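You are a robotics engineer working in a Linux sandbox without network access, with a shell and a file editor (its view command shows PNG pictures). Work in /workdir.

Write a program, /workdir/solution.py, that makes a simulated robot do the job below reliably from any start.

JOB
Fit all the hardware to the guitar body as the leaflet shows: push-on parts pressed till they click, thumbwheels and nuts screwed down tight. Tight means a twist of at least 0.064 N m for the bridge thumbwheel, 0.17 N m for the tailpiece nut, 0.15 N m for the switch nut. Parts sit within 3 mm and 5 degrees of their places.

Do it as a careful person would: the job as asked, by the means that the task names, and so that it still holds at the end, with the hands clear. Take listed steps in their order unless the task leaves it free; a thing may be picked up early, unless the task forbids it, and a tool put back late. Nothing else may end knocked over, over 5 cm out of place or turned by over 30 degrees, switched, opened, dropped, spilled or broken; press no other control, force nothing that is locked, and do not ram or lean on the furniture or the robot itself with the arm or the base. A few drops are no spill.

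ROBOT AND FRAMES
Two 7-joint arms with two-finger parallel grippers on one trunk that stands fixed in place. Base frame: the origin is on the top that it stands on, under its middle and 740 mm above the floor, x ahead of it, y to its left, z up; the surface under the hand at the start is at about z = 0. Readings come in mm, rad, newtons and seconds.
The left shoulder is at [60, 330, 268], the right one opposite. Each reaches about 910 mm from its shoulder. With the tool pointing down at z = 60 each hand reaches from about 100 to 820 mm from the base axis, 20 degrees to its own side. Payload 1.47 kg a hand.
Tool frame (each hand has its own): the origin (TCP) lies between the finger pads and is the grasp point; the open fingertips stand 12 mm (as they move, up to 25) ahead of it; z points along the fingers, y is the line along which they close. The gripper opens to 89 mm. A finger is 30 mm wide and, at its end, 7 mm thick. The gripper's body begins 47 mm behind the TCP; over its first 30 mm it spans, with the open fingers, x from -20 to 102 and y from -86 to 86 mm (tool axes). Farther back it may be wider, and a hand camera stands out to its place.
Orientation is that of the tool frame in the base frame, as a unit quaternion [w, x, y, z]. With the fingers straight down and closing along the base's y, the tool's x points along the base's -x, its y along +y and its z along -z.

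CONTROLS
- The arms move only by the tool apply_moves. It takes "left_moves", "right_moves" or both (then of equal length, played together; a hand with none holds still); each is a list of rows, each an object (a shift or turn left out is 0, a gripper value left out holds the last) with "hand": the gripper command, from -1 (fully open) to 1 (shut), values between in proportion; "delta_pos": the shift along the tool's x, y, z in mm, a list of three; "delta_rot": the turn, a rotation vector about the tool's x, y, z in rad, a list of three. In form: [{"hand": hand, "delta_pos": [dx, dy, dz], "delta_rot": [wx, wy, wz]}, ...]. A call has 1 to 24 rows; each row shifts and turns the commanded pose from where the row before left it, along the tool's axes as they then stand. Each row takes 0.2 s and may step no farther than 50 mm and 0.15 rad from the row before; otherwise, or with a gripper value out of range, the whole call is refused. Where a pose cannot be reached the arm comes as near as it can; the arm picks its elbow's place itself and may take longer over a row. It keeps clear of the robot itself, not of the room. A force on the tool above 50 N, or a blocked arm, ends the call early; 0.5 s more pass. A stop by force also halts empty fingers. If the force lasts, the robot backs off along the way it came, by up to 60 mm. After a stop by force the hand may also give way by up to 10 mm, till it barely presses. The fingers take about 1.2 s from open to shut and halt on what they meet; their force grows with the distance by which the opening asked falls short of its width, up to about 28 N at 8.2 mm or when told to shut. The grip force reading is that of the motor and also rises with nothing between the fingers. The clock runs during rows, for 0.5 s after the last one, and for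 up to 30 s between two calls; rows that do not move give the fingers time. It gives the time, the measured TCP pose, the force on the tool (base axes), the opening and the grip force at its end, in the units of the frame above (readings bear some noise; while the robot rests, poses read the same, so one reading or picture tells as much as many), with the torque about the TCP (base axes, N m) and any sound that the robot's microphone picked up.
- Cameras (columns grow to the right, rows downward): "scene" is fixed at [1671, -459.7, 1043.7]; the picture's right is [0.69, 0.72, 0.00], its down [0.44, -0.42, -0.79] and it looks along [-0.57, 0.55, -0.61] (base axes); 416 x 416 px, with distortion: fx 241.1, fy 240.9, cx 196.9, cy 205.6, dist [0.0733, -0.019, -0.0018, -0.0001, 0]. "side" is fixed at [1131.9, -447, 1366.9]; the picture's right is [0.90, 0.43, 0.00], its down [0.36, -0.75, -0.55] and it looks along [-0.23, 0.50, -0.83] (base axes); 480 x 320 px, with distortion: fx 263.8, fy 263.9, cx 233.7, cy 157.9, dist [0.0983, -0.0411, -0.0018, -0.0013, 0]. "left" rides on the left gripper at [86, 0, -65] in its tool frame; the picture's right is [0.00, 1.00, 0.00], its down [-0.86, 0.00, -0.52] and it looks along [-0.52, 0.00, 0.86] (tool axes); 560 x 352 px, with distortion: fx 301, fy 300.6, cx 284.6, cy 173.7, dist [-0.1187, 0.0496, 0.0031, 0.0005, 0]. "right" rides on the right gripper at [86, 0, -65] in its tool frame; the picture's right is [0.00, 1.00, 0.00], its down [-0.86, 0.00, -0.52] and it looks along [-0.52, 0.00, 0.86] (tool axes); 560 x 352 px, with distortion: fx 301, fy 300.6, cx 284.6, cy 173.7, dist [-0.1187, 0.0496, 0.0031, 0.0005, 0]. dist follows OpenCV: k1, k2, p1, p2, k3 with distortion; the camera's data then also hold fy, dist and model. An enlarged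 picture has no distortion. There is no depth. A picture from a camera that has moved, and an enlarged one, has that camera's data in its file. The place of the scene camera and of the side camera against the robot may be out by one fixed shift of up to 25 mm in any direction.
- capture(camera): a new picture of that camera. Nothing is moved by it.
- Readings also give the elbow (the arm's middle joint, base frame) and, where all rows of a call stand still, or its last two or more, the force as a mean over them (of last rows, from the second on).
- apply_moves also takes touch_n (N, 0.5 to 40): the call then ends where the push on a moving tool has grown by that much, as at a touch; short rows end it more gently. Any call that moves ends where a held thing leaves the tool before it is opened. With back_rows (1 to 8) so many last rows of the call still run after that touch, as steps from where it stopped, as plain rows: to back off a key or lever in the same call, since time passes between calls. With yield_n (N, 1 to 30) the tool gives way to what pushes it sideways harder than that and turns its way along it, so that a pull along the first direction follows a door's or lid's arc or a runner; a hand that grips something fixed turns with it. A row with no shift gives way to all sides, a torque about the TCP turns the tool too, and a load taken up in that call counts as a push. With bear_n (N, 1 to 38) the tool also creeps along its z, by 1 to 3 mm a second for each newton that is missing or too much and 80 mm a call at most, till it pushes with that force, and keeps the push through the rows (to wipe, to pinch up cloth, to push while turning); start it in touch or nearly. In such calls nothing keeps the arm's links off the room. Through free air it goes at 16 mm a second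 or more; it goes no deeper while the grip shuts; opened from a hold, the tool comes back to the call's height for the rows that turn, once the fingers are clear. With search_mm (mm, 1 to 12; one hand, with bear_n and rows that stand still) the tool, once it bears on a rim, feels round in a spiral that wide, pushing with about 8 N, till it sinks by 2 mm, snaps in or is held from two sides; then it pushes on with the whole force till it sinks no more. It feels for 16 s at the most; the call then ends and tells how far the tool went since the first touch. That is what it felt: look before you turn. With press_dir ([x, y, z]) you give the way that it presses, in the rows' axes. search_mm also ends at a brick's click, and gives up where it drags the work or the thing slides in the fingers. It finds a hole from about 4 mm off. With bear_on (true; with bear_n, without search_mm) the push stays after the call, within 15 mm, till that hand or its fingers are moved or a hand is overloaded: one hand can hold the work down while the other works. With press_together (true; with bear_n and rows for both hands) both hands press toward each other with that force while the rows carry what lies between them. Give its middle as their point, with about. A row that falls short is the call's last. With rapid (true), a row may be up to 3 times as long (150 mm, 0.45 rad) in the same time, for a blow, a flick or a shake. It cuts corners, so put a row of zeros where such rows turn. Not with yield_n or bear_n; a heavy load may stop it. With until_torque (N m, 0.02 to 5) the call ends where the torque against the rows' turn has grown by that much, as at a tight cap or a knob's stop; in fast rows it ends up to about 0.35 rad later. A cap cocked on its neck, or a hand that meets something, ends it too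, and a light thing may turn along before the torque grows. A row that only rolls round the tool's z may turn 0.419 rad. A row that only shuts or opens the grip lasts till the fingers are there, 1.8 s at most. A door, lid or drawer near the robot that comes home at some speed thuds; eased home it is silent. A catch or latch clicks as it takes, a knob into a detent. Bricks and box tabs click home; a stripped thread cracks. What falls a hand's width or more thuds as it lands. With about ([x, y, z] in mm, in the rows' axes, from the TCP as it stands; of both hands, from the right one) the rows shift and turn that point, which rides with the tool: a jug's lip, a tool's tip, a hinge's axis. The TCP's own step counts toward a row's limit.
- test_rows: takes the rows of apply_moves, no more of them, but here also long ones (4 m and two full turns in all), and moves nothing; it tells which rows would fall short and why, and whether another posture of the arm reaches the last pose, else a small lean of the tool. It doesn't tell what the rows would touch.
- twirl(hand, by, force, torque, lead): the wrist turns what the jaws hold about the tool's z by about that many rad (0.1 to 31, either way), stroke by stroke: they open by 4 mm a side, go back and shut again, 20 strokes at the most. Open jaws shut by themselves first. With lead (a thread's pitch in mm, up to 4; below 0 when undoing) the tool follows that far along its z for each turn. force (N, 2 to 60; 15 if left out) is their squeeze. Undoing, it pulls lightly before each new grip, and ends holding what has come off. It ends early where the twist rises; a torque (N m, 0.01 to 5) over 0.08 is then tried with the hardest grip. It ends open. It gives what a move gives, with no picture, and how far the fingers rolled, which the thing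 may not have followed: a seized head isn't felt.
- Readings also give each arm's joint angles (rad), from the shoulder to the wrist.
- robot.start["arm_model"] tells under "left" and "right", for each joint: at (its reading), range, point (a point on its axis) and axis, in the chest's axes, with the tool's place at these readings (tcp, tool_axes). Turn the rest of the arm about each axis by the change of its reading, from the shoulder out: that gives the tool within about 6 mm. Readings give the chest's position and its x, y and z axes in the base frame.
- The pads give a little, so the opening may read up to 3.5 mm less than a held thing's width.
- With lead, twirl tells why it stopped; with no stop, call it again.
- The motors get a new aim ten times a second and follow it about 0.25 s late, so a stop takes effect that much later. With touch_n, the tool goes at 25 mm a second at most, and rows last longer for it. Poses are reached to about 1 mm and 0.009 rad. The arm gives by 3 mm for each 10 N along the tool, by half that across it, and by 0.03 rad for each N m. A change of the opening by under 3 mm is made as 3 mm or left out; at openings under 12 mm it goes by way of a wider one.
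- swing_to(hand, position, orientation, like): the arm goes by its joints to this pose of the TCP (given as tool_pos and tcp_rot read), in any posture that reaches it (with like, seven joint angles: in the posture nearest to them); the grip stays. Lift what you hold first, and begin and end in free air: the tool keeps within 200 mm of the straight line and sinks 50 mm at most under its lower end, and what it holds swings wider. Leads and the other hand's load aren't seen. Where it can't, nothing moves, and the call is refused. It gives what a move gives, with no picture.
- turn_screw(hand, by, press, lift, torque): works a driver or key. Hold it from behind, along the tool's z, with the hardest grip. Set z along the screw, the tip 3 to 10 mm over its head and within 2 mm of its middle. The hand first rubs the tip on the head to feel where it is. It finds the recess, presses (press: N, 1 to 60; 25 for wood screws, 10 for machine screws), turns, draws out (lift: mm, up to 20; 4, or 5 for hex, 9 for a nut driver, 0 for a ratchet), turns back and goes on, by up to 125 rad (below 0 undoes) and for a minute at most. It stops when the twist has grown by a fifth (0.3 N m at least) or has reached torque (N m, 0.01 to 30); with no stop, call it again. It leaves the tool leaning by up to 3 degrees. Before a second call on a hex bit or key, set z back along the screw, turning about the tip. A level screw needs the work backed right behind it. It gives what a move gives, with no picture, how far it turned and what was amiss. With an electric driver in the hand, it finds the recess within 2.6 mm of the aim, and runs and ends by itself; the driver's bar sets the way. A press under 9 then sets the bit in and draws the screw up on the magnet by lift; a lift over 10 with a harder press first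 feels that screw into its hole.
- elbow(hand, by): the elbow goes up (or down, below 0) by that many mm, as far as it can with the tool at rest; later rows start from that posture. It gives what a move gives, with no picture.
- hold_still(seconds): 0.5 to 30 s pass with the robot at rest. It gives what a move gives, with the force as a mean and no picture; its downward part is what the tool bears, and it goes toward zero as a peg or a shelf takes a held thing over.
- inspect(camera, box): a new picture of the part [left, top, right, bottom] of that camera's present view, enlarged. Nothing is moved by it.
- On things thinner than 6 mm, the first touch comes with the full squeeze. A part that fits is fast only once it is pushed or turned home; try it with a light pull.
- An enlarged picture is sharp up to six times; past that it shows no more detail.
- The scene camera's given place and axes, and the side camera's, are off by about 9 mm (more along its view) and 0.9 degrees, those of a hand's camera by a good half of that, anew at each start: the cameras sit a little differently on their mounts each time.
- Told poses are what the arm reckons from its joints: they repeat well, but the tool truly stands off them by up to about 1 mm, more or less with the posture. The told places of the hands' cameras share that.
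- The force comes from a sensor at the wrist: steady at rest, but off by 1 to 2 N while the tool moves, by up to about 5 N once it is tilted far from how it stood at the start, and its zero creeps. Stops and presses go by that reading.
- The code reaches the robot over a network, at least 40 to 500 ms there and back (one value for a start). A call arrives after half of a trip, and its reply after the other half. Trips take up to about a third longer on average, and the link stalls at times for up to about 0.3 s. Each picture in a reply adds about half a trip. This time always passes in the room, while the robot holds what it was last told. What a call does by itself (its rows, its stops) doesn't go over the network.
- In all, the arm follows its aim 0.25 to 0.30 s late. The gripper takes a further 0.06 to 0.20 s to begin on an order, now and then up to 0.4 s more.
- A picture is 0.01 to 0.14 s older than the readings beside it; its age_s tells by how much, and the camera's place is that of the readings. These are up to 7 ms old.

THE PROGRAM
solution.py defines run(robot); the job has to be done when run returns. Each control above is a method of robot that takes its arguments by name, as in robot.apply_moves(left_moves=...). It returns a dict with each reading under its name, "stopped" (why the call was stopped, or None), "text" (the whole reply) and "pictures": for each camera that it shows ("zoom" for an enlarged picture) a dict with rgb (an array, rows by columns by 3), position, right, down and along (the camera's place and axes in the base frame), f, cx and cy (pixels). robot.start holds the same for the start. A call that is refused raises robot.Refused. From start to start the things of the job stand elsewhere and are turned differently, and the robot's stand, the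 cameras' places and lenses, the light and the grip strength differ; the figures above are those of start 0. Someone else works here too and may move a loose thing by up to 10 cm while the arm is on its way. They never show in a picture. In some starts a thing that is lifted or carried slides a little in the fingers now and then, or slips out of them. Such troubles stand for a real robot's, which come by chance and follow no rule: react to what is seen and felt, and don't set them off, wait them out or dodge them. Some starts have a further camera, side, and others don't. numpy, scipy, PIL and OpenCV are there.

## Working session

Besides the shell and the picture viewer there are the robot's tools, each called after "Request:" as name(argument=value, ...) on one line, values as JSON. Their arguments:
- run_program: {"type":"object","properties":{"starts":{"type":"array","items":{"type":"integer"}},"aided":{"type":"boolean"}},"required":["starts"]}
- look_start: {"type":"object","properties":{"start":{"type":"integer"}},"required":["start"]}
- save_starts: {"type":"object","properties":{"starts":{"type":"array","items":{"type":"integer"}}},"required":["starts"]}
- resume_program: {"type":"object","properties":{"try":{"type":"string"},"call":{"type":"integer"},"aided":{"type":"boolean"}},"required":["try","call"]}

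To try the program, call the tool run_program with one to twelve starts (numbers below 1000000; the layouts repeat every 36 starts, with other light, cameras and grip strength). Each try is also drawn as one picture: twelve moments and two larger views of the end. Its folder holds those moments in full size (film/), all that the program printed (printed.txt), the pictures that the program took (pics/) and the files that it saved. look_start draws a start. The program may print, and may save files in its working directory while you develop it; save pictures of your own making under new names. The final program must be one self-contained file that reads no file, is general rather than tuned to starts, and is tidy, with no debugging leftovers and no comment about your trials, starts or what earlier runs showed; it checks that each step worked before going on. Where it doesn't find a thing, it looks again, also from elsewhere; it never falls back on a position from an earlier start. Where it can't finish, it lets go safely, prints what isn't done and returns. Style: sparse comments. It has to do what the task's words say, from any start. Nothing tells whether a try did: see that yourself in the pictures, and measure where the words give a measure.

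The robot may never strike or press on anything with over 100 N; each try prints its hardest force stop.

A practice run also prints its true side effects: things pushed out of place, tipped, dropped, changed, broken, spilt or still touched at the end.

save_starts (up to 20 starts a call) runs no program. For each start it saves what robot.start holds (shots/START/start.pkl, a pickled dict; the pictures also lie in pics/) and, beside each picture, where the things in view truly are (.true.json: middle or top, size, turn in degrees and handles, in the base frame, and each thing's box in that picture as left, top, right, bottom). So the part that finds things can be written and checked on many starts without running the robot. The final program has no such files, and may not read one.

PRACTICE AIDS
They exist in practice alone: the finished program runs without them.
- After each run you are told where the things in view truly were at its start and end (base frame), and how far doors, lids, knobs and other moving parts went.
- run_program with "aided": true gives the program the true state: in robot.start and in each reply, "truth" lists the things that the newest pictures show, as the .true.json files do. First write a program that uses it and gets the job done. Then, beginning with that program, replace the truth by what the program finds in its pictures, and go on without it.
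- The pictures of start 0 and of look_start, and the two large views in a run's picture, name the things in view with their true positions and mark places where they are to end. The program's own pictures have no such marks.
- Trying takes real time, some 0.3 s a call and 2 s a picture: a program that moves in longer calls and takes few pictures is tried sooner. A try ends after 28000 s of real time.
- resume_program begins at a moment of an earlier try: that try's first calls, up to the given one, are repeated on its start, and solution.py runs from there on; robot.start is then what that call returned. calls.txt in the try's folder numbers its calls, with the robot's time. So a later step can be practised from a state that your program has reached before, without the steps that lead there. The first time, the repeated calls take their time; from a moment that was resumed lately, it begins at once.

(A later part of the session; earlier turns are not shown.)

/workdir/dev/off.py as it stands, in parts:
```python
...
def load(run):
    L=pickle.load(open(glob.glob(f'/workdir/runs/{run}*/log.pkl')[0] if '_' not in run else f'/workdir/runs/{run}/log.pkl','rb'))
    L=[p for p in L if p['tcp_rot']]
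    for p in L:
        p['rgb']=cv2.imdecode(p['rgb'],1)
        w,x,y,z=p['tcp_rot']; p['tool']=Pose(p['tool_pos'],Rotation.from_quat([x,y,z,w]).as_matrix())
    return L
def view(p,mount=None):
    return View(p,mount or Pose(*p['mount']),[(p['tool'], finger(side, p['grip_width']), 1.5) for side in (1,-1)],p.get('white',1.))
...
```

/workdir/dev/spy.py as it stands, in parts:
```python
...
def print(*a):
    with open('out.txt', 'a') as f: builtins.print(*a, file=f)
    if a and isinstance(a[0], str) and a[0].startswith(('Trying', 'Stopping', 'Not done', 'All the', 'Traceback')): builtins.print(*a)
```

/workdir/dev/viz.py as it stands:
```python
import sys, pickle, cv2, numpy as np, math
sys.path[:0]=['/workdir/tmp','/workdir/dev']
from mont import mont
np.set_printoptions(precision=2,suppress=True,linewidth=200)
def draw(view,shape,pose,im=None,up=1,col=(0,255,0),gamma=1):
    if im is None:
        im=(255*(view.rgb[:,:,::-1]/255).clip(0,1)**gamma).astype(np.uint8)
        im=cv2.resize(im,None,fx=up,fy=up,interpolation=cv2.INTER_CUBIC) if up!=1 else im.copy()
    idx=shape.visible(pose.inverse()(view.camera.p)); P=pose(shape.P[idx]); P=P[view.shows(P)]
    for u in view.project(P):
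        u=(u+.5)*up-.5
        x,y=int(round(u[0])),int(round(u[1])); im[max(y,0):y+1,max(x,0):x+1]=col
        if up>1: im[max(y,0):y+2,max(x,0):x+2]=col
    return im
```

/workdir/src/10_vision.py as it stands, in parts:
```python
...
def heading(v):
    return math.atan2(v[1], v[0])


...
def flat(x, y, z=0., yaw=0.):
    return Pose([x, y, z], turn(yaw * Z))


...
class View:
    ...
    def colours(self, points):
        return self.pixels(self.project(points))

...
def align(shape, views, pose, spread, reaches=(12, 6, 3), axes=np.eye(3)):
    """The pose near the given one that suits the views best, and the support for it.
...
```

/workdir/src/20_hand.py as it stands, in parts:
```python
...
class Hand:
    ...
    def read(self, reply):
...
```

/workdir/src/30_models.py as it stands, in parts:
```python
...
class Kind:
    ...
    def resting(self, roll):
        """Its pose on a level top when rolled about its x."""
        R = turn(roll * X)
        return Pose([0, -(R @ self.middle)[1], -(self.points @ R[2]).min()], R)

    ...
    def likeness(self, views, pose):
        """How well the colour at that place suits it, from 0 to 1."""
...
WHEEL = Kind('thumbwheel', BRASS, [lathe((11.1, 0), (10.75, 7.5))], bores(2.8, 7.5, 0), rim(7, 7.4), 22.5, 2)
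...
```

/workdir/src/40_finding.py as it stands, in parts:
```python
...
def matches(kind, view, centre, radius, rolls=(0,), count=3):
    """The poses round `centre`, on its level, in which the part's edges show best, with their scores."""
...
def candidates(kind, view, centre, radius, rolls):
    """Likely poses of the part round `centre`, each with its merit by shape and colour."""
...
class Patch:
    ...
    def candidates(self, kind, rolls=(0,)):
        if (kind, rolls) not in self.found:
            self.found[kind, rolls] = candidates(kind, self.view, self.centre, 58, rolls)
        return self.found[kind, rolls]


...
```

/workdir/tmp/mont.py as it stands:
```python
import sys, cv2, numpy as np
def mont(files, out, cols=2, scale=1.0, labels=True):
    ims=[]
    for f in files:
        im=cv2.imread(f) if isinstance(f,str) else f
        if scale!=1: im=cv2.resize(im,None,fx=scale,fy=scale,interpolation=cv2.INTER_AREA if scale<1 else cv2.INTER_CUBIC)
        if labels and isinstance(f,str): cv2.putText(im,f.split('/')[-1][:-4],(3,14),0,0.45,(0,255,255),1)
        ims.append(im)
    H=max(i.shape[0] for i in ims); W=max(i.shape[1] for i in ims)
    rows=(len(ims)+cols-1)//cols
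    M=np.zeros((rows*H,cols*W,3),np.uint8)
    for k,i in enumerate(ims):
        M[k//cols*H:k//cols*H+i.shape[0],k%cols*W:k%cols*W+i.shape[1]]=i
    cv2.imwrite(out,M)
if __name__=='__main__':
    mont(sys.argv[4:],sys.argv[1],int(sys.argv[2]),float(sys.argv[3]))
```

View /workdir/tmp/a.png

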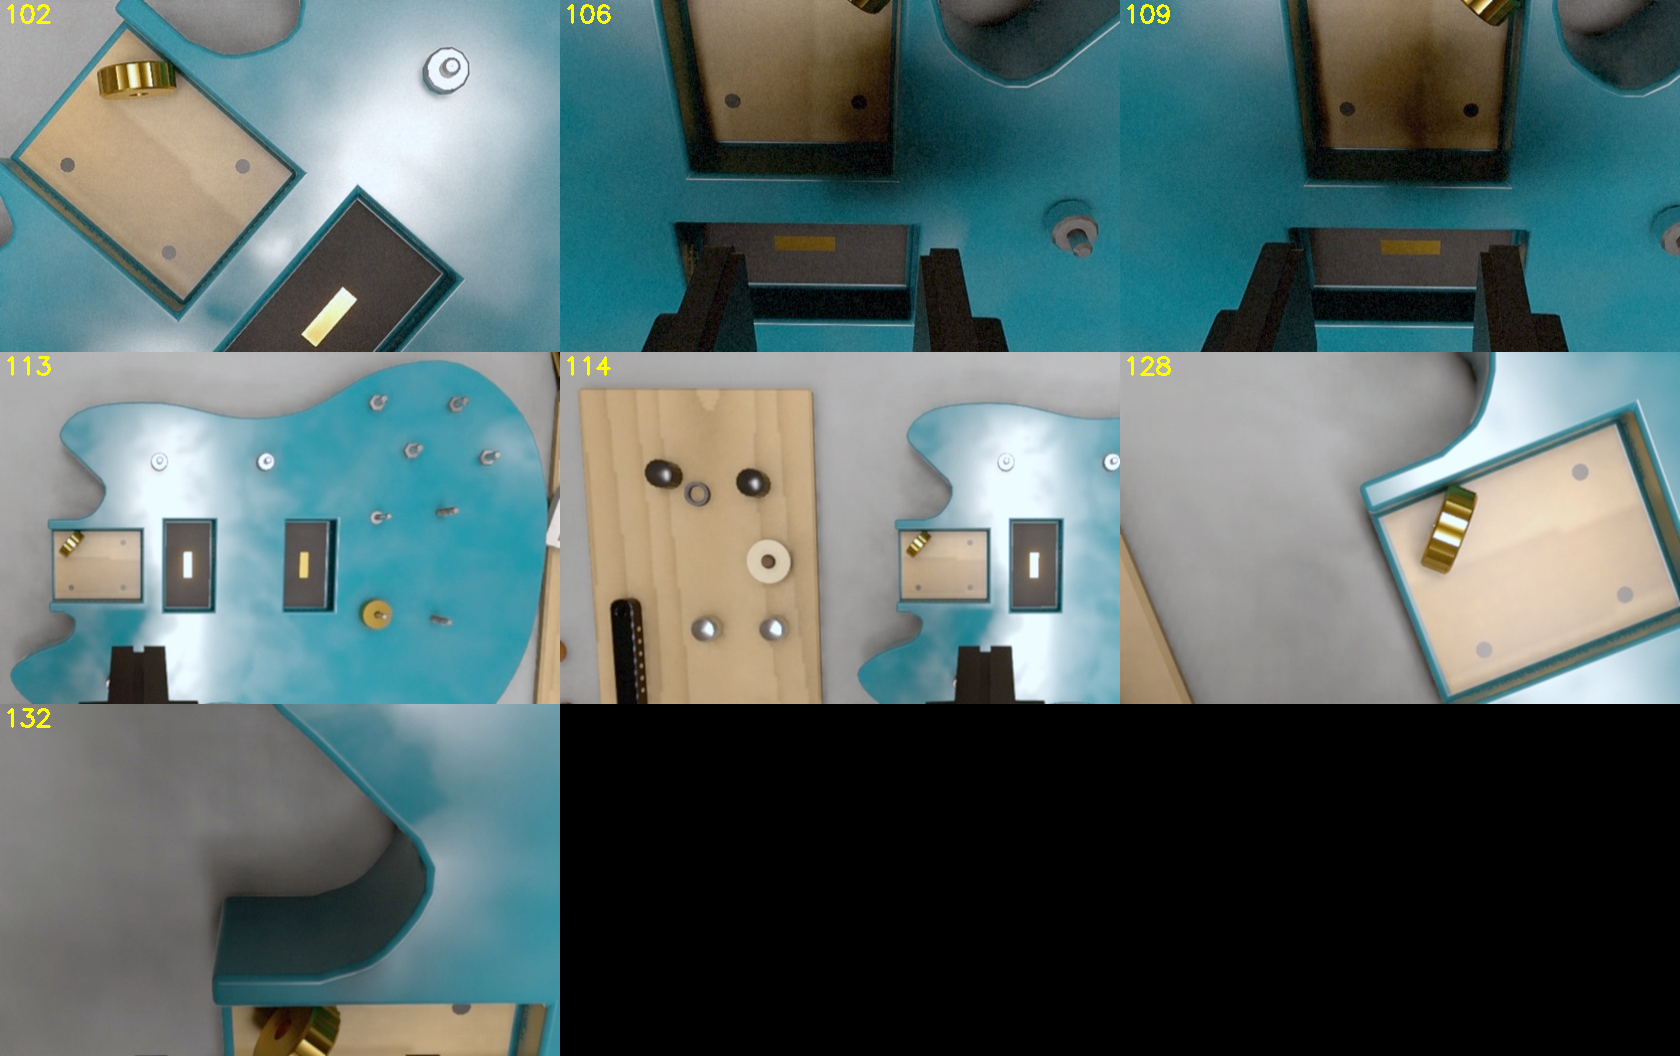

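```bash
cd /workdir && cat dev/off.py; cat src/10_vision.py
```

```text
import sys, glob, pickle, time; sys.path[:0]=['/workdir/dev','/workdir/tmp']
for f in sorted(glob.glob('/workdir/src/*.py')): exec(compile(open(f).read(),f,'exec'))
from viz import *
def load(run):
    L=pickle.load(open(glob.glob(f'/workdir/runs/{run}*/log.pkl')[0] if '_' not in run else f'/workdir/runs/{run}/log.pkl','rb'))
    L=[p for p in L if p['tcp_rot']]
    for p in L:
        p['rgb']=cv2.imdecode(p['rgb'],1)
        w,x,y,z=p['tcp_rot']; p['tool']=Pose(p['tool_pos'],Rotation.from_quat([x,y,z,w]).as_matrix())
    return L
def view(p,mount=None):
    return View(p,mount or Pose(*p['mount']),[(p['tool'], finger(side, p['grip_width']), 1.5) for side in (1,-1)],p.get('white',1.))
SURVEY=['016_start14']+[f'017_start{s}' for s in (4,9,13,22,27,65,108)]
def cal2(run,h):
    c=pickle.load(open('/workdir/tmp/cal2.pkl','rb'))[run,h]; return Pose(*c[:2]),Pose(*c[2:])
KINDS={'saddle bridge':BRIDGE,'tailpiece':TAILPIECE,'switch washer':WASHER,'black pickup':BLACK_PICKUP,'cream pickup':CREAM_PICKUP,'pickup ring':RING,'bridge thumbwheel':WHEEL,'tailpiece nut':NUT,'volume knob':ORANGE_KNOB,'tone knob':BLACK_KNOB,'switch nut':COLLAR,'switch tip':TIP,'pickguard':GUARD}
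def things(L):
    T=[]
    for p in L:
        t=p['truth'] or []
        for o in (t['things'] if isinstance(t,dict) else t):
            if not any(o['name']==q['name'] and distance(o['centre'],q['centre'])<5 for q in T): T.append(o)
    return T
PAIRS=['018_start63']+[f'019_start{s}' for s in (59,36,52,48,43,44)]
def small(p,c,lim=4.):
    v=view(p); s=lim/v.scale(np.array(c,float))
    if s>=1: return v
    q=dict(p); H,W=p['rgb'].shape[:2]; w,h=round(W*s),round(H*s); sx,sy=w/W,h/H
    q['rgb']=cv2.resize(p['rgb'],(w,h),interpolation=cv2.INTER_AREA); q['f']=p['f']*sx; q['fy']=p.get('fy',p['f'])*sy; q['cx']=(p['cx']+.5)*sx-.5; q['cy']=(p['cy']+.5)*sy-.5
    return view(q)
def note(*a): pass
import copy
import math

import cv2
import numpy as np
from scipy import ndimage
from scipy.interpolate import CubicSpline
from scipy.optimize import least_squares
from scipy.spatial import ConvexHull
from scipy.spatial.transform import Rotation

X, Y, Z = np.eye(3)


# ---------------------------------------------------------------- geometry

def turn(vector):
    return cv2.Rodrigues(np.asarray(vector, float))[0]


def turn_vector(R):
    return Rotation.from_matrix(R).as_rotvec()


def unit(v):
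    v = np.asarray(v, float)
    return v / np.maximum(np.linalg.norm(v, axis=-1, keepdims=True), 1e-9)


def wrap(angle, period=2 * math.pi):
    return (angle + period / 2) % period - period / 2


def heading(v):
    return math.atan2(v[1], v[0])


def distance(a, b):
    return float(np.linalg.norm(np.subtract(a, b)))


class Pose:
    def __init__(self, p=(0, 0, 0), R=np.eye(3)):
        self.p, self.R = np.array(p, float), np.array(R, float)

    def __call__(self, points):
        return np.asarray(points, float) @ self.R.T + self.p

    def __matmul__(self, other):
        return Pose(self(other.p), self.R @ other.R)

    def inverse(self):
        return Pose(-self.p @ self.R, self.R.T)

    def shifted(self, by):
        return Pose(self.p + by, self.R)

    def nudged(self, x):
        """Shifted by x[:3] mm and turned by x[3:] hundredths of a radian."""
        return Pose(self.p + x[:3], turn(np.asarray(x[3:6]) / 100) @ self.R)


def flat(x, y, z=0., yaw=0.):
    return Pose([x, y, z], turn(yaw * Z))


def circle(r, at=(0, 0), n=28):
    a = np.arange(n) * 2 * math.pi / n
    return np.c_[np.cos(a), np.sin(a)] * r + at


def oblong(w, h, r=0., at=(0, 0)):
    corners = np.array([[1, 1], [-1, 1], [-1, -1], [1, -1]]) * [w / 2 - r, h / 2 - r]
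    if not r:
        return corners + at
    a = np.linspace(0, math.pi / 2, 6) + np.arange(4)[:, None] * math.pi / 2
    points = (corners[:, None] + r * np.stack([np.cos(a), np.sin(a)], -1)).reshape(-1, 2)
    return points[np.linalg.norm(points - np.roll(points, 1, 0), axis=1) > 1e-6] + at


def curve(knots, n, closed=True):
    knots = np.reshape(knots, (-1, 2)).astype(float)
    if closed:
        knots = np.r_[knots, knots[:1]]
    s = np.r_[0, np.cumsum(np.linalg.norm(np.diff(knots, axis=0), axis=1))]
    spline = CubicSpline(s, knots, bc_type='periodic' if closed else 'natural')
    return spline(np.linspace(0, s[-1], n, endpoint=not closed))


def raised(outline, z):
    return np.c_[outline, np.full(len(outline), float(z))]


def prism(outline, low, high):
    return np.r_[raised(outline, low), raised(outline, high)]


def lathe(*profile, at=(0, 0)):
    return np.concatenate([raised(circle(r, at), z) for r, z in profile])


def faces(points):
    return np.unique(ConvexHull(points).equations.round(6), axis=0)


def hidden(points, eye, planes, margin=-0.05):
    """Whether the convex body with these planes stands between the points and the eye."""
    start = points @ planes[:, :3].T + planes[:, 3] - margin
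    slope = (eye - points) @ planes[:, :3].T
    t = -start / np.where(np.abs(slope) < 1e-9, 1e-9, slope)
    return np.where(slope < 0, t, 0).max(1).clip(0) < np.where(slope >= 0, t, 1).min(1).clip(None, 1)


class Shape:
    """The edges of convex solids and of lines drawn on faces, as points with tangents."""

    def __init__(self, solids=(), loops=(), rims=(), step=1.5, keep=None):
        self.planes, edges = [], []
        for points in solids:
            hull = ConvexHull(points)
            normal = hull.equations[:, :3]
            self.planes.append(faces(points))
            for i, corners in enumerate(hull.simplices):
                for k, j in enumerate(hull.neighbors[i]):
                    bend = normal[i] @ normal[j]
                    if j > i and bend < 0.9999:
                        edges.append((*points[np.delete(corners, k)], normal[i], normal[j], bend < 0.87, 1))
        for loop in loops:
            normal = unit(np.cross(loop - loop[0], np.roll(loop, -1, 0) - loop[0]).sum(0))
            weight = 2 if np.ptp(loop, axis=0).max() < 20 else 1
            edges += [(a, b, normal, normal, True, weight) for a, b in zip(loop, np.roll(loop, -1, 0))]
        for rim in rims:
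            edges += [(a, b, Z, unit(np.cross(b - a, Z)), False, 1) for a, b in zip(rim, rim[1:])]
        rows = []
        for a, b, n1, n2, sharp, weight in edges:
            length = distance(a, b)
            n = max(1, round(length / step))
            for s in (np.arange(n) + 0.5) / n:
                rows.append(np.r_[a + s * (b - a), (b - a) / length, n1, n2, sharp, weight * min(1, length / step)])
        rows = np.array([r for r in rows if keep is None or keep(r[:3])])
        self.P, self.T, self.N1, self.N2 = np.split(rows[:, :12], 4, axis=1)
        self.sharp, self.weight = rows[:, 12] > 0, rows[:, 13]

    def visible(self, eye):
        f1, f2 = (((eye - self.P) * n).sum(1) > 0 for n in (self.N1, self.N2))
        index = np.flatnonzero(np.where(self.sharp, f1 | f2, f1 ^ f2))
        for planes in self.planes:
            index = index[~hidden(self.P[index], eye, planes)]
        return index


# ---------------------------------------------------------------- pictures

class View:
    """A picture; `mount` is the camera's true pose in the frame that the robot tells for it."""

    def __init__(self, picture, mount=Pose(), covers=(), white=1.):
        u, _, vt = np.linalg.svd(np.array([picture[k] for k in ('right', 'down', 'along')], float).T)
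        self.told = Pose(picture['position'], u @ vt)
        self.camera = self.told @ mount
        self.rgb = cv2.GaussianBlur((picture['rgb'] / white).astype(np.float32), (0, 0), 0.8)
        self.f = np.array([picture['f'], picture.get('fy', picture['f'])])
        self.c = np.array([picture['cx'], picture['cy']])
        self.k = np.array(picture.get('dist', np.zeros(5)), float)
        self.size = np.array(self.rgb.shape[1::-1])
        self.grey = np.median(self.rgb[::4, ::4].mean(2))
        self.covers = list(covers)

    def project(self, points, camera=None):
        camera = camera or self.camera
        d = (np.asarray(points, float) - camera.p) @ camera.R
        xy = d[..., :2] / np.maximum(d[..., 2:], 1.)
        if self.k.any():
            x, y = np.moveaxis(xy.clip(-2, 2), -1, 0)
            k1, k2, p1, p2, k3 = self.k
            r2 = x * x + y * y
            g = 1 + r2 * (k1 + r2 * (k2 + r2 * k3))
            xy = np.stack([x * g + 2 * p1 * x * y + p2 * (r2 + 2 * x * x),
                           y * g + p1 * (r2 + 2 * y * y) + 2 * p2 * x * y], -1)
        return xy * self.f + self.c

    def pixels(self, uv, image=None):
        image = self.rgb if image is None else image
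        grid = np.asarray(uv, np.float32).reshape(len(uv), -1, 2)
        values = cv2.remap(image, grid, None, cv2.INTER_LINEAR, borderMode=cv2.BORDER_REPLICATE)
        return values.reshape(np.shape(uv)[:-1] + image.shape[2:])

    def colours(self, points):
        return self.pixels(self.project(points))

    def shows(self, points, border=3):
        uv = self.project(points)
        ok = ((uv > border) & (uv < self.size - 1 - border)).all(-1)
        for pose, planes, margin in self.covers:
            back = pose.inverse()
            ok[ok] = ~hidden(back(points[ok]), back(self.camera.p), planes, margin)
        return ok

    def share(self, shape, pose):
        """How much of the shape's edges is in plain view."""
        return self.shows(pose(shape.P[shape.visible(pose.inverse()(self.camera.p))])).mean()

    def scale(self, point):
        """Pixels to the millimetre at that point."""
        return self.f[0] / max(20., (point - self.camera.p) @ self.camera.R[:, 2])


def edge_peaks(view, uv, normal, reach):
    """Offsets and strengths of the colour edges that cross each normal within `reach` pixels."""
    steps = np.arange(-reach - 2, reach + 3)
    along = normal[:, ::-1] * [1, -1]
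    line = uv[:, None] + steps[:, None] * normal[:, None]
    profile = sum(view.pixels(line + s * along[:, None]) for s in (-1.5, 0, 1.5)) / 3
    g = np.linalg.norm(profile[:, 2:] - profile[:, :-2], axis=2) / np.sqrt(profile[:, 1:-1].mean(2) / 100 + 0.25)
    a, b, c = g[:, :-2], g[:, 1:-1], g[:, 2:]
    peak = (b > a) & (b >= c)
    offset = steps[2:-2] + np.where(peak, 0.5 * (a - c) / np.minimum(a - 2 * b + c, -1e-6), 0)
    return offset, peak * b ** 2 / (b ** 2 + 64) * np.sqrt(b / (b.max(1, keepdims=True) + 1e-6))


def backing(normal, weight, borne):
    """The share of the edges that a picture bears out; little if those all run one way, like a board's."""
    found, modelled = (normal.T * weight * borne) @ normal, (normal.T * weight) @ normal + np.eye(2) / 2
    return math.sqrt(max(0, np.linalg.det(found) / np.linalg.det(modelled)))


def fit(sights, x0, spread, reaches):
    """Moves the parameters x till modelled edges lie on the pictures' edges.

    A sight is (view, shape, place), where place(x) gives the poses of the shape and of the
    camera. Returns x and, for each sight, the share of its edges that the picture bears out."""
    x, free = np.array(x0, float), np.flatnonzero(spread)
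    prior = 1 / np.asarray(spread, float)[free] ** 2
    support = np.zeros(len(sights))
    for reach in reaches:
        blocks = []
        for number, (view, shape, place) in enumerate(sights):
            pose, view.camera = place(x)
            index = shape.visible(pose.inverse()(view.camera.p))
            index = index[view.shows(pose(shape.P[index]))]
            if len(index) < 5:
                continue
            P = shape.P[index]
            uv = view.project(pose(P))
            normal = unit(view.project(pose(P + 0.1 * shape.T[index])) - uv)[:, ::-1] * [1, -1]
            J = np.zeros((len(P), len(free)))
            for column, i in enumerate(free):
                moved, camera = place(x + 0.01 * (np.arange(len(x)) == i))
                J[:, column] = ((view.project(moved(P), camera) - uv) * normal).sum(1) / 0.01
            peaks = edge_peaks(view, uv, normal, reach)
            blocks.append((J, *peaks, normal, shape.weight[index], np.full(len(P), number)))
        if not blocks:
            break
        J, offset, strength, normal, weight, owner = (np.concatenate(b) for b in zip(*blocks))
        dx = np.zeros(len(free))
        for sigma in np.geomspace(reach / 2, max(0.8, reach / 6), 6):
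            w = strength * np.exp(-0.5 * ((offset - (J @ dx)[:, None]) / sigma) ** 2)
            total = w.sum(1)
            target = (w * offset).sum(1) / (total + 1e-12)
            w = weight * total / (total + 0.15) / (sigma ** 2 + 1)
            dx = np.linalg.solve(J.T @ (w[:, None] * J) + np.diag(prior),
                                 J.T @ (w * target) - prior * (x - x0)[free])
        x[free] += dx
        borne = (strength * np.exp(-0.5 * ((offset - (J @ dx)[:, None]) / 1.5) ** 2)).max(1)
        support = np.array([backing(normal[mine], weight[mine], borne[mine]) for mine in owner == np.c_[:len(sights)]])
    for view, _, place in sights:
        view.camera = place(x)[1]
    return x, support


def align(shape, views, pose, spread, reaches=(12, 6, 3), axes=np.eye(3)):
    """The pose near the given one that suits the views best, and the support for it.

    `spread` tells how far it may shift along the axes and turn about them."""
    def moved(x):
        return pose.nudged(np.r_[axes @ x[:3], axes @ x[3:]])

    sights = [(v, shape, lambda x, camera=v.camera: (moved(x), camera)) for v in views]
    x, support = fit(sights, np.zeros(6), spread, reaches)
    return moved(x), float(support.mean())
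```

```bash
cd /workdir && export OMP_NUM_THREADS=1 && cat dev/viz.py; cat > tmp/t1.py <<'E'
exec(open('/workdir/dev/off.py').read())
L=load('031_start160'); P={p['n']:p for p in L}
v=view(P[128]); ims=[]
for z in (0,7.5,18,26,42):
    print(z,[(round(m,2),q(WHEEL.middle).round(1),round(heading(q.R[:,2]),2)) for m,q in candidates(WHEEL,v,np.array([536.9,141,z]),25,WHEEL.rolls)[:3]], [(round(m,2),q(WHEEL.middle).round(1)) for m,q in matches(WHEEL,v,np.array([536.9,141,z]),25,WHEEL.rolls)[:3]])
best=None
for yaw in np.arange(0,3.14,.1):
    q,s=align(WHEEL.shape,[v],flat(534,130,26.4,yaw)@WHEEL.resting(math.pi/2),[3,3,1,0,0,5],(12,6,4,3))
    if best is None or s>best[0]: best=s,q
s,q=best; print(s,q(WHEEL.middle),WHEEL.likeness([v],q),v.grey, v.colours(q(WHEEL.skin)).round()[::3])
E
python3 tmp/t1.py
```

```text
import sys, pickle, cv2, numpy as np, math
sys.path[:0]=['/workdir/tmp','/workdir/dev']
from mont import mont
np.set_printoptions(precision=2,suppress=True,linewidth=200)
def draw(view,shape,pose,im=None,up=1,col=(0,255,0),gamma=1):
    if im is None:
        im=(255*(view.rgb[:,:,::-1]/255).clip(0,1)**gamma).astype(np.uint8)
        im=cv2.resize(im,None,fx=up,fy=up,interpolation=cv2.INTER_CUBIC) if up!=1 else im.copy()
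    idx=shape.visible(pose.inverse()(view.camera.p)); P=pose(shape.P[idx]); P=P[view.shows(P)]
    for u in view.project(P):
        u=(u+.5)*up-.5
        x,y=int(round(u[0])),int(round(u[1])); im[max(y,0):y+1,max(x,0):x+1]=col
        if up>1: im[max(y,0):y+2,max(x,0):x+2]=col
    return im
0 [(0.45, array([552.1, 132.2,  -5.6]), -0.01), (0.3, array([524.3, 150.7,   9.6]), 1.57), (0.25, array([534.1, 129.9,  10.3]), 2.43)] [(np.float32(0.77), array([550.6, 133.5,  11.1])), (np.float32(0.5), array([524.4, 149.8,  11.1])), (np.float32(0.25), array([533.2, 128.5,  11.1]))]
7.5 [(0.46, array([551.8, 132.3,  -1.6]), -0.01), (0.31, array([537.2, 126.4,  21.8]), 2.42), (0.26, array([524.1, 149.3,  19. ]), 1.56)] [(np.float32(0.78), array([550.6, 133.5,  18.6])), (np.float32(0.48), array([524.4, 148.5,  18.6])), (np.float32(0.23), array([536.9, 126. ,  18.6]))]
18 [(0.57, array([551. , 136. ,  13.4]), 0.0), (0.44, array([533.5, 135.9,  28.7]), 0.0), (0.25, array([524.4, 149.2,  25.3]), 1.56)] [(np.float32(0.76), array([549.4, 134.8,  29.1])), (np.float32(0.47), array([524.4, 148.5,  29.1])), (np.float32(0.27), array([533.2, 129.8,  29.1]))]
26 [(0.44, array([533.5, 135.9,  30. ]), 0.0), (0.4, array([550.3, 128. ,  26.9]), -0.01), (0.24, array([524.1, 149.1,  35.2]), 1.56)] [(np.float32(0.75), array([549.4, 128.5,  37.1])), (np.float32(0.45), array([524.4, 148.5,  37.1])), (np.float32(0.27), array([533.2, 129.8,  37.1]))]
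42 [(0.42, array([549.5, 128.3,  41.1]), -0.01), (0.39, array([529.8, 143.8,  51.8]), -1.57), (0.32, array([548.9, 116.9,  46.9]), -3.11)] [(np.float32(0.73), array([548.2, 129.8,  53.1])), (np.float32(0.7), array([548.2, 117.2,  53.1])), (np.float32(0.41), array([529.4, 143.5,  53.1]))]
0.7256394833884117 [533.18 130.42  38.38] 1.0 140.27101 [[118.  88.  42.]
 [106.  77.  35.]
 [ 95.  71.  31.]
 [ 99.  74.  46.]
 [ 80.  62.  28.]
 [ 82.  66.  38.]
 [105.  83.  56.]
 [130. 112.  82.]
 [118.  96.  52.]
 [120.  90.  45.]]
```

```bash
cd /workdir && ls runs/031_start156 | head; cat dev/spy.py | head -70; grep -n "#46[0-9] " runs/031_start156/out.txt | cut -c1-330; sed -n 462,470p runs/031_start156/calls.txt | cut -c1-400; grep -h leant runs/*/out.txt | sed 's/.*\(the [a-z]* [a-z ]* leant[^]]*\).*/\1/' | cut -c1-70 | sort | uniq -c
```

```text
calls.txt
film
film.png
log.pkl
out.txt
pics
printed.txt
solution.py


# ---- dev logging
import pickle, re
np.set_printoptions(precision=2, suppress=True, linewidth=200)
LOG = []
TAG = ['']
HANDS = {}
class Spy:
    def __init__(s, robot, verbose=True):
        CLOCK[0] = s
        s.robot, s.start, s.Refused, s.n, s.last, s.verbose = robot, robot.start, robot.Refused, 0, robot.start, verbose
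    def __getattr__(s, name):
        f = getattr(s.robot, name)
        def call(**kw):
            r = f(**kw); s.n += 1
            if name in ('capture', 'inspect'):
                h = kw['camera']; p = dict(r['pictures'][h if name == 'capture' else 'zoom'])
                p['rgb'] = cv2.imencode('.jpg', p['rgb'], [1, 95])[1]
                p.update(n=s.n, hand=h, tag=TAG[0], truth=r.get('truth'), **{k: s.last.get(h + '_' + k) for k in ('tool_pos', 'tcp_rot', 'grip_width', 'joint angles')})
                if h in HANDS: p.update(mount=(HANDS[h].mount.p, HANDS[h].mount.R), white=HANDS[h].white)
                LOG.append(p)
            elif name != 'test_rows':
                s.last = r
                h = kw.get('hand') or ('left' if 'left_moves' in kw else 'right')
                opts = {k: v for k, v in kw.items() if not k.endswith('_moves') and k not in ('like', 'orientation', 'hand')}
                extra = [l for l in r['text'].split('\n') if l.strip() and not re.match(r'(time|left_|right_|chest|left joints|right joints|stopped|strokes)', l)]
                if s.verbose: print(f"  #{s.n} t={r['time']:.0f} {name} {h[0]} {opts or ''} p={r[h+'_tool_pos']} F={r[h+'_wrist_force']} Mz={r[h+'_moment'][2]} w={r[h+'_grip_width']} g={r[h+'_grasp_force']} e={r[h+'_elbow'][2]:.0f}/{r[h+'_joint angles'][2]:.1f} {'STOP:'+re.sub(r'stopped in |[(].*?hand[)]: |; the commanded.*', '', r['stopped']).replace('the force on the tool changed by as much as was asked','touch') if r['stopped'] else ''} {extra or ''}")
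            return r
        return call
def dump(): pickle.dump(LOG, open('log.pkl', 'wb'))
CLOCK = [None]
def note(*a):
    TAG[0] = str(a[0])
    print(f'#{CLOCK[0].n}', *a)
import builtins
_OUT = []
def print(*a):
    with open('out.txt', 'a') as f: builtins.print(*a, file=f)
    if a and isinstance(a[0], str) and a[0].startswith(('Trying', 'Stopping', 'Not done', 'All the', 'Traceback')): builtins.print(*a)
521:  #460 t=1069 swing_to l {'position': [569.4683786844383, 491.42548425171054, 165.0]} p=[569.9, 491.3, 164.8] F=[0.6, 0.7, 0.7] Mz=-0.05 w=59.6 g=0.0 e=557/-0.0  
522:  #461 t=1070 apply_moves l  p=[569.2, 491.5, 158.4] F=[0.4, 0.4, 1.1] Mz=-0.04 w=59.6 g=0.1 e=556/-0.0  
523:#462 above [(0.86, array([618., 505.,   6.]))]
524:#462 grip own 0.0 crowd 0.0 clash 0.0 strain 0.0 roll -0.04
525:  #463 t=1071 apply_moves l  p=[569.4, 491.4, 158.4] F=[0.2, 0.2, 1.1] Mz=-0.03 w=34.9 g=0.0 e=556/-0.0  
526:  #464 t=1072 apply_moves l  p=[569.0, 491.3, 165.0] F=[0.4, 0.1, 0.9] Mz=-0.02 w=34.9 g=0.0 e=557/-0.0  
527:  #465 t=1074 swing_to l {'position': [617.9244455850268, 504.7036242004636, 165.0]} p=[618.3, 504.2, 163.8] F=[0.4, -0.1, 0.8] Mz=-0.02 w=34.9 g=0.0 e=510/-0.0  
528:  #466 t=1075 apply_moves l  p=[618.0, 504.3, 119.4] F=[0.6, 0.3, 1.1] Mz=-0.02 w=34.9 g=0.1 e=502/-0.0 STOP:row 2 the arm was blocked (upper arm on something outside) ['the left upper arm leant on something, up to 13 N', 'stops so far: 1']
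530:#466 lead switch nut [618.15 506.84  -6.67] 0.8
531:  #467 t=1076 apply_moves l  p=[618.4, 504.8, 165.4] F=[0.8, 0.5, 1.4] Mz=-0.02 w=34.9 g=0.0 e=511/-0.0  ['stops so far: 1']
532:  #468 t=1078 swing_to l {'position': [569.4683786844383, 491.42548425171054, 165.0]} p=[569.1, 491.4, 164.5] F=[0.4, 0.2, 1.1] Mz=-0.03 w=34.9 g=0.2 e=557/-0.0  ['stops so far: 1']
533:  #469 t=1078 apply_moves l  p=[569.8, 491.2, 158.4] F=[0.6, 0.2, 0.7] Mz=-0.03 w=34.9 g=0.0 e=556/-0.0  ['stops so far: 1']
462 1069.9 s inspect
463 1071.2 s apply_moves
464 1072.0 s apply_moves
465 1073.7 s swing_to
466 1074.9 s apply_moves
467 1076.0 s apply_moves
468 1077.7 s swing_to
469 1078.5 s apply_moves
470 1078.5 s inspect
      1 the left forearm leant on something, up to 10 N', 'stops so far: 1'
      1 the left forearm leant on something, up to 34 N', 'stops so far: 1'
      1 the left forearm leant on something, up to 35 N', 'stops so far: 1'
      1 the left upper arm leant on something, up to 10 N', 'fingers rolled: 1
      1 the left upper arm leant on something, up to 13 N', 'stops so far: 1'
      1 the left upper arm leant on something, up to 14 N', 'fingers rolled: 1
      1 the left upper arm leant on something, up to 17 N', 'fingers rolled: 1
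      1 the left upper arm leant on something, up to 5 N', 'fingers rolled: 18
      1 the right upper arm leant on something, up to 14 N'
      1 the right upper arm leant on something, up to 7 N', 'stops so far: 1, 
```

View /workdir/runs/031_start156/film.png

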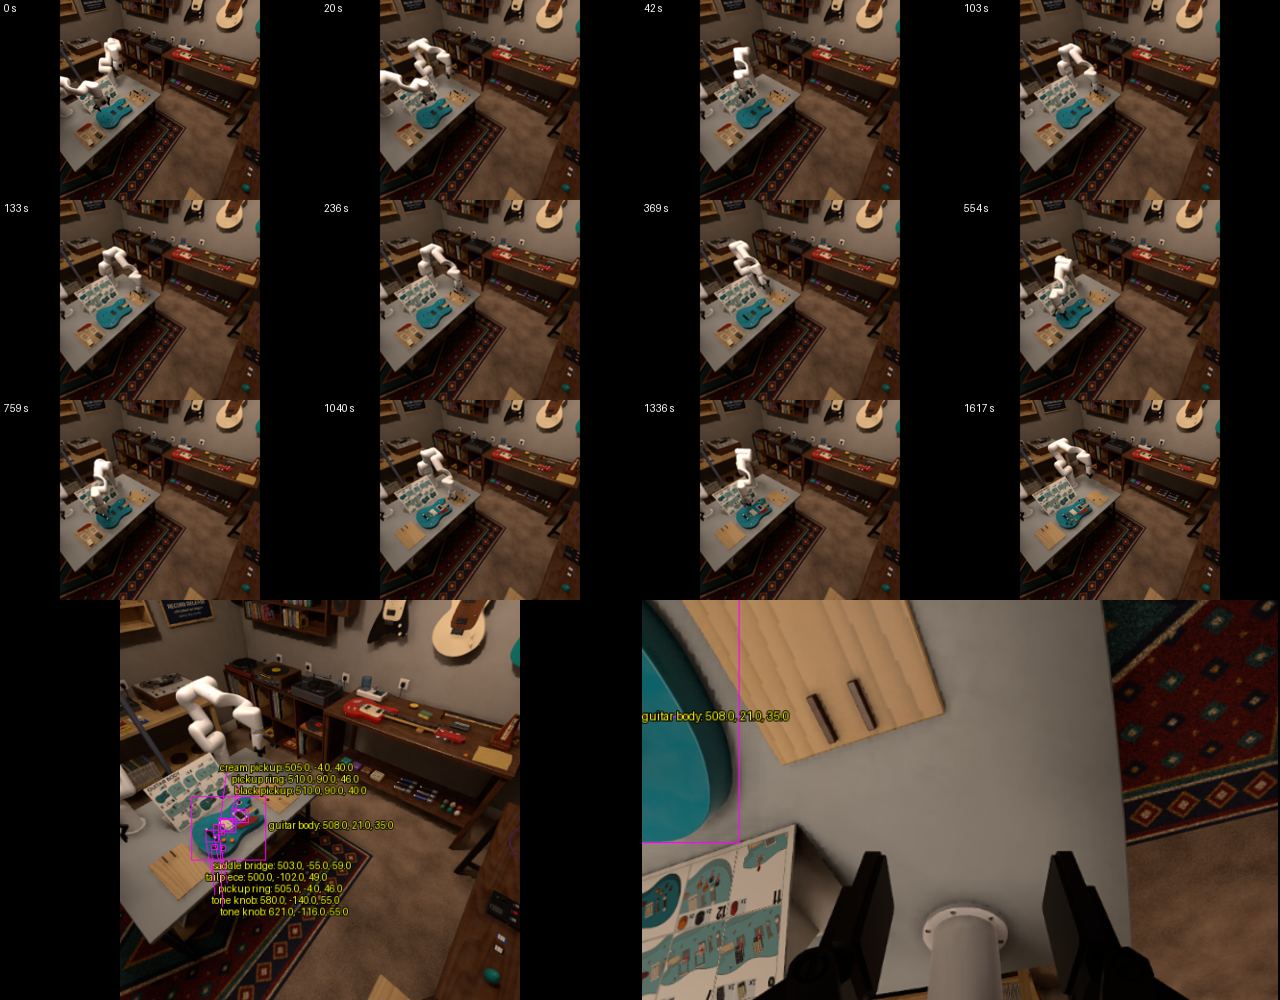

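```bash
cd /workdir && export OMP_NUM_THREADS=1 && cat > tmp/t2.py <<'E'
import glob,re,pickle
for f in sorted(glob.glob('/workdir/runs/*/out.txt')):
    ls=[l for l in open(f) if 'upper arm leant' in l]
    if not ls: continue
    L=pickle.load(open(f.replace('out.txt','log.pkl'),'rb'))
    for l in ls:
        n=int(re.search(r'#(\d+)',l).group(1)); h='left' if 'left upper' in l else 'right'
        q=min((p for p in L if p['hand']==h and p.get('joint angles')),key=lambda p:abs(p['n']-n))
        print(f.split('/')[-2],n,l.split()[2],re.search(r'p=\[.*?\]',l).group(0),re.search(r'e=\S+',l).group(0),re.search(r'up to \d+',l).group(0),h,q['n'],q['joint angles'],q['tool_pos'])
E
python3 tmp/t2.py; python3 - <<'E'
import pickle,glob
f=glob.glob('/workdir/shots/*/start.pkl')[0]
s=pickle.load(open(f,'rb')); print(s['arm_model']['left'])
E
```

```text
027_start114 78 twirl p=[494.3, -157.4, 71.0] e=420/0.6 up to 14 left 81 [0.461, 0.826, 0.579, 1.288, -0.436, 1.155, -1.817] [493.9, -157.4, 113.7]
027_start128 111 twirl p=[552.5, -44.6, 67.9] e=448/0.5 up to 5 left 114 [0.236, 0.703, 0.562, 1.48, -0.4, 1.089, -1.621] [552.4, -45.2, 113.8]
027_start134 341 apply_moves p=[611.8, -461.4, 49.3] e=490/0.0 up to 7 right 337 [-0.25, 0.447, 0.017, 1.784, -0.003, 0.909, -0.093] [612.9, -461.7, 114.3]
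031_start150 78 twirl p=[495.8, -157.7, 70.1] e=418/0.5 up to 17 left 81 [0.49, 0.831, 0.552, 1.265, -0.445, 1.175, -1.772] [495.1, -157.5, 113.9]
031_start156 216 twirl p=[541.2, -104.6, 86.3] e=421/0.7 up to 10 left 221 [0.686, 0.716, 0.07, 1.312, -0.051, 1.119, 0.508] [540.9, -104.1, 126.2]
031_start156 466 apply_moves p=[618.0, 504.3, 119.4] e=502/-0.0 up to 13 left 462 [-0.297, 0.08, -0.01, 2.349, -0.003, 0.264, 0.007] [569.2, 491.5, 158.4]
031_start163 419 apply_moves p=[631.9, 124.0, 77.2] e=391/0.1 up to 14 right 416 [0.562, 0.923, 0.086, 1.073, 0.208, 0.981, -1.058] [628.1, 124.0, 107.2]
{'at': [-0.86935, -0.45553, 0.59551, 2.15356, 0.25464, 1.37881, 2.76862], 'range': [[-3.05433, 3.05433], [-2.02458, 2.05949], [-3.05433, 3.05433], [-0.05236, 3.15905], [-3.05433, 3.05433], [-1.65806, 3.10669], [-3.05433, 3.05433]], 'point': [[60.0, 330.0, 0.0], [60.0, 330.0, 0.0], [-23.2, 231.5, 263.2], [24.5, 242.4, 282.3], [358.1, 351.7, 290.8], [358.1, 351.7, 290.8], [429.0, 379.3, 193.9]], 'axis': [[0.0, 0.0, -1.0], [-0.764, 0.6453, 0.0], [0.2838, 0.3361, -0.8981], [-0.3075, 0.919, 0.2467], [-0.9145, -0.357, 0.1901], [-0.3638, 0.9315, -0.0006], [-0.0009, 0.0003, 1.0]], 'slides': [False, False, False, False, False, False, False], 'tcp': [429.1, 379.3, 44.1], 'tool_axes': [[-1.0, 0.0007, -0.0009], [0.0007, 1.0, -0.0003], [0.0009, -0.0003, -1.0]]}
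```

```bash
cd /workdir && cp -r src tmp/src031 && cat > solution.py <<'E'
import numpy as np, math, re
from scipy.spatial.transform import Rotation as Ro
def run(robot):
    def show(tag, r, h):
        x=[l for l in r['text'].split('\n') if 'leant' in l]
        if x or r['stopped'] or tag.startswith('!'): print(tag, r[h+'_tool_pos'], r[h+'_elbow'], r[h+'_joint angles'][:4], x, (r['stopped'] or '')[:70])
    def quat(yaw):
        R=Ro.from_rotvec([0,0,yaw]).as_matrix()@np.diag([-1.,1,-1]); x,y,z,w=Ro.from_matrix(R).as_quat(); return [w,x,y,z]
    def park(h):
        s=1 if h=='left' else -1
        robot.swing_to(hand=h,position=[380,430*s,260],orientation=quat(math.pi+.3*s),like=[0,0,0,1.8,0,1.3,0])
    park('left'); park('right')
    for h,p,like in (('left',[495,-157,170],[0.49,0.7,0.55,1.3,-0.44,1.17,0]),('right',[632,124,170],[0.56,0.8,0.08,1.07,0.2,0.98,0]),('left',[618,504,170],[-.3,.4,0,1.8,0,1,0])):
        s=1 if h=='left' else -1
        az=math.atan2(p[1]-330*s,p[0]-60)
        r=robot.swing_to(hand=h,position=p,orientation=quat(az+math.pi),like=like)
        r=robot.apply_moves(**{h+'_moves':[{'delta_pos':[0,0,35]}]*2}); show('!at',r,h)
        for k in range(12):
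            r=robot.apply_moves(**{h+'_moves':[{'delta_pos':[2*math.cos(i*math.pi/12+k),2*math.sin(i*math.pi/12+k),0.5*math.sin(i*math.pi/6)]} for i in range(24)]}); show('circle',r,h)
        for k in range(4):
            try: r=robot.elbow(hand=h,by=-25); show('!elbow',r,h)
            except robot.Refused as e: print('refused',str(e)[:80]); break
            if 'leant' in r['text']: break
        r=robot.apply_moves(**{h+'_moves':[{'delta_pos':[0,0,-35]}]*2}); park(h)
E
```

```text
(no output)
```

Request:
run_program(starts=[150,163])

```text
start 150: the program crashed; ended at 82 s after 21 calls; force stops 0; side effects: none; picture: runs/032_start150/film.png
truly, at the start (base frame, mm): guitar body middle [537.0, -84.0, 35.0], turned 87.0 degrees; saddle bridge middle [408.0, 229.0, 16.0], turned 180.0 degrees; tailpiece middle [438.0, 327.0, 15.0], turned 90.0 degrees; switch washer middle [520.0, 205.0, 19.0], turned 90.0 degrees; black pickup middle [613.0, -369.0, 22.0], turned 96.0 degrees; pickup ring middle [512.0, -369.0, 12.0], turned 87.0 degrees; cream pickup middle [613.0, -461.0, 22.0], turned 82.0 degrees; pickup ring middle [500.0, -500.0, 12.0], turned -64.0 degrees; bridge thumbwheel middle [520.0, 265.0, 12.0], turned 90.0 degrees; tailpiece nut middle [464.0, 205.0, 16.0], turned 90.0 degrees; bridge thumbwheel middle [520.0, 323.0, 12.0], turned 90.0 degrees; tailpiece nut middle [468.0, 281.0, 16.0], turned 92.0 degrees; volume knob middle [622.0, 204.0, 17.0], turned -141.0 degrees; volume knob middle [638.0, 416.0, 9.0], turned 24.0 degrees; tone knob middle [619.0, 278.0, 17.0], turned -81.0 degrees; tone knob middle [575.0, 205.0, 17.0], turned 90.0 degrees
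truly, at the end (base frame, mm): guitar body middle [537.0, -84.0, 35.0], turned 87.0 degrees; saddle bridge middle [408.0, 229.0, 16.0], turned 180.0 degrees; tailpiece middle [438.0, 327.0, 15.0], turned 90.0 degrees; switch washer middle [520.0, 205.0, 19.0], turned 90.0 degrees; black pickup middle [613.0, -369.0, 22.0], turned 96.0 degrees; pickup ring middle [512.0, -369.0, 12.0], turned 87.0 degrees; cream pickup middle [613.0, -461.0, 22.0], turned 82.0 degrees; pickup ring middle [500.0, -500.0, 12.0], turned -64.0 degrees; bridge thumbwheel middle [520.0, 265.0, 12.0], turned 90.0 degrees; tailpiece nut middle [464.0, 205.0, 16.0], turned 90.0 degrees; bridge thumbwheel middle [520.0, 323.0, 12.0], turned 90.0 degrees; tailpiece nut middle [468.0, 281.0, 16.0], turned 92.0 degrees; volume knob middle [622.0, 204.0, 17.0], turned -141.0 degrees; volume knob middle [638.0, 416.0, 9.0], turned 24.0 degrees; tone knob middle [619.0, 278.0, 17.0], turned -81.0 degrees; tone knob middle [575.0, 205.0, 17.0], turned 90.0 degrees
!at [496.7, -156.3, 100.9] [253.0, 179.0, 438.0] [0.585, 0.798, 0.379, 1.3] [] 
!elbow [494.7, -156.9, 102.7] [287.1, 207.9, 417.0] [0.351, 0.916, 0.782, 1.281] [] 
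!elbow [495.4, -157.1, 104.9] [307.1, 222.1, 394.9] [0.244, 1.033, 1.028, 1.26] ['the left upper arm leant on something, up to 48 N'] 
Traceback (most recent call last):
  File "solution.py", line 16, in run
    r=robot.swing_to(hand=h,position=p,orientation=quat(az+math.pi),like=like)
Refused: it found no way there; nothing moved

start 163: the program crashed; ended at 84 s after 23 calls; force stops 0; side effects: none; picture: runs/032_start163/film.png
truly, at the start (base frame, mm): guitar body middle [544.0, 44.0, 35.0], turned 90.0 degrees; saddle bridge middle [358.0, 381.0, 13.0], turned 105.0 degrees; tailpiece middle [438.0, 427.0, 15.0], turned 90.0 degrees; switch washer middle [520.0, 305.0, 19.0], turned 90.0 degrees; black pickup middle [628.0, -245.0, 22.0], turned 134.0 degrees; pickup ring middle [528.0, -242.0, 12.0], turned -82.0 degrees; cream pickup middle [621.0, -366.0, 22.0], turned 84.0 degrees; pickup ring middle [496.0, -370.0, 12.0], turned 165.0 degrees; bridge thumbwheel middle [520.0, 365.0, 12.0], turned 90.0 degrees; tailpiece nut middle [430.0, 316.0, 16.0], turned 141.0 degrees; bridge thumbwheel middle [520.0, 423.0, 12.0], turned 90.0 degrees; tailpiece nut middle [464.0, 361.0, 16.0], turned 90.0 degrees; volume knob middle [630.0, 305.0, 17.0], turned 90.0 degrees; volume knob middle [458.0, 522.0, 9.0], turned -64.0 degrees; tone knob middle [630.0, 365.0, 17.0], turned 90.0 degrees; tone knob middle [582.0, 491.0, 9.0], turned 125.0 degrees
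truly, at the end (base frame, mm): guitar body middle [544.0, 44.0, 35.0], turned 90.0 degrees; saddle bridge middle [358.0, 381.0, 13.0], turned 105.0 degrees; tailpiece middle [438.0, 427.0, 15.0], turned 90.0 degrees; switch washer middle [520.0, 305.0, 19.0], turned 90.0 degrees; black pickup middle [628.0, -245.0, 22.0], turned 134.0 degrees; pickup ring middle [528.0, -242.0, 12.0], turned -82.0 degrees; cream pickup middle [621.0, -366.0, 22.0], turned 84.0 degrees; pickup ring middle [496.0, -370.0, 12.0], turned 165.0 degrees; bridge thumbwheel middle [520.0, 365.0, 12.0], turned 90.0 degrees; tailpiece nut middle [430.0, 316.0, 16.0], turned 141.0 degrees; bridge thumbwheel middle [520.0, 423.0, 12.0], turned 90.0 degrees; tailpiece nut middle [464.0, 361.0, 16.0], turned 90.0 degrees; volume knob middle [630.0, 305.0, 17.0], turned 90.0 degrees; volume knob middle [458.0, 522.0, 9.0], turned -64.0 degrees; tone knob middle [630.0, 365.0, 17.0], turned 90.0 degrees; tone knob middle [582.0, 491.0, 9.0], turned 125.0 degrees
!at [495.1, -157.6, 100.8] [252.0, 178.0, 438.1] [0.59, 0.796, 0.375, 1.302] [] 
!elbow [495.0, -157.1, 102.0] [286.9, 207.1, 417.1] [0.353, 0.916, 0.78, 1.281] [] 
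!elbow [494.9, -157.2, 102.4] [307.2, 222.0, 394.0] [0.244, 1.035, 1.023, 1.262] [] 
!elbow [494.8, -157.2, 102.3] [323.1, 231.9, 366.9] [0.178, 1.171, 1.243, 1.244] [] 
!elbow [494.8, -157.3, 102.3] [331.1, 236.0, 346.1] [0.154, 1.267, 1.384, 1.234] [] 
Traceback (most recent call last):
  File "solution.py", line 16, in run
    r=robot.swing_to(hand=h,position=p,orientation=quat(az+math.pi),like=like)
Refused: it found no way there; nothing moved
```

```bash
cd /workdir && ls runs/032_start150/film; python3 -c "
import cv2,glob,numpy as np
a=sorted(glob.glob('runs/032_start150/film/*')); b=sorted(glob.glob('runs/032_start163/film/*'))
ims=[cv2.imread(f) for f in (a[-4],a[-3],b[-4],b[-3])]; print([i.shape for i in ims])
h,w=ims[0].shape[:2]
ims=[cv2.resize((255*(cv2.resize(i,(w,h))[h//8:h*3//4,:w*5//8]/255)**.7).astype('uint8'),(700,700),interpolation=cv2.INTER_CUBIC) for i in ims]
cv2.imwrite('tmp/a.png',np.vstack([np.hstack(ims[:2]),np.hstack(ims[2:])]))"; cat runs/032_start150/calls.txt | tail -8
```

```text
00_0s.png
01_7s.png
02_22s.png
03_28s.png
04_33s.png
05_44s.png
06_49s.png
07_60s.png
08_65s.png
09_71s.png
10_82s.png
11_82s.png
[(400, 640, 3), (400, 640, 3), (400, 640, 3), (400, 640, 3)]
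13 60.0 s apply_moves
14 65.4 s apply_moves
15 70.8 s apply_moves
16 76.2 s apply_moves
17 77.4 s elbow
18 78.4 s elbow
19 79.4 s apply_moves
20 82.0 s swing_to
```

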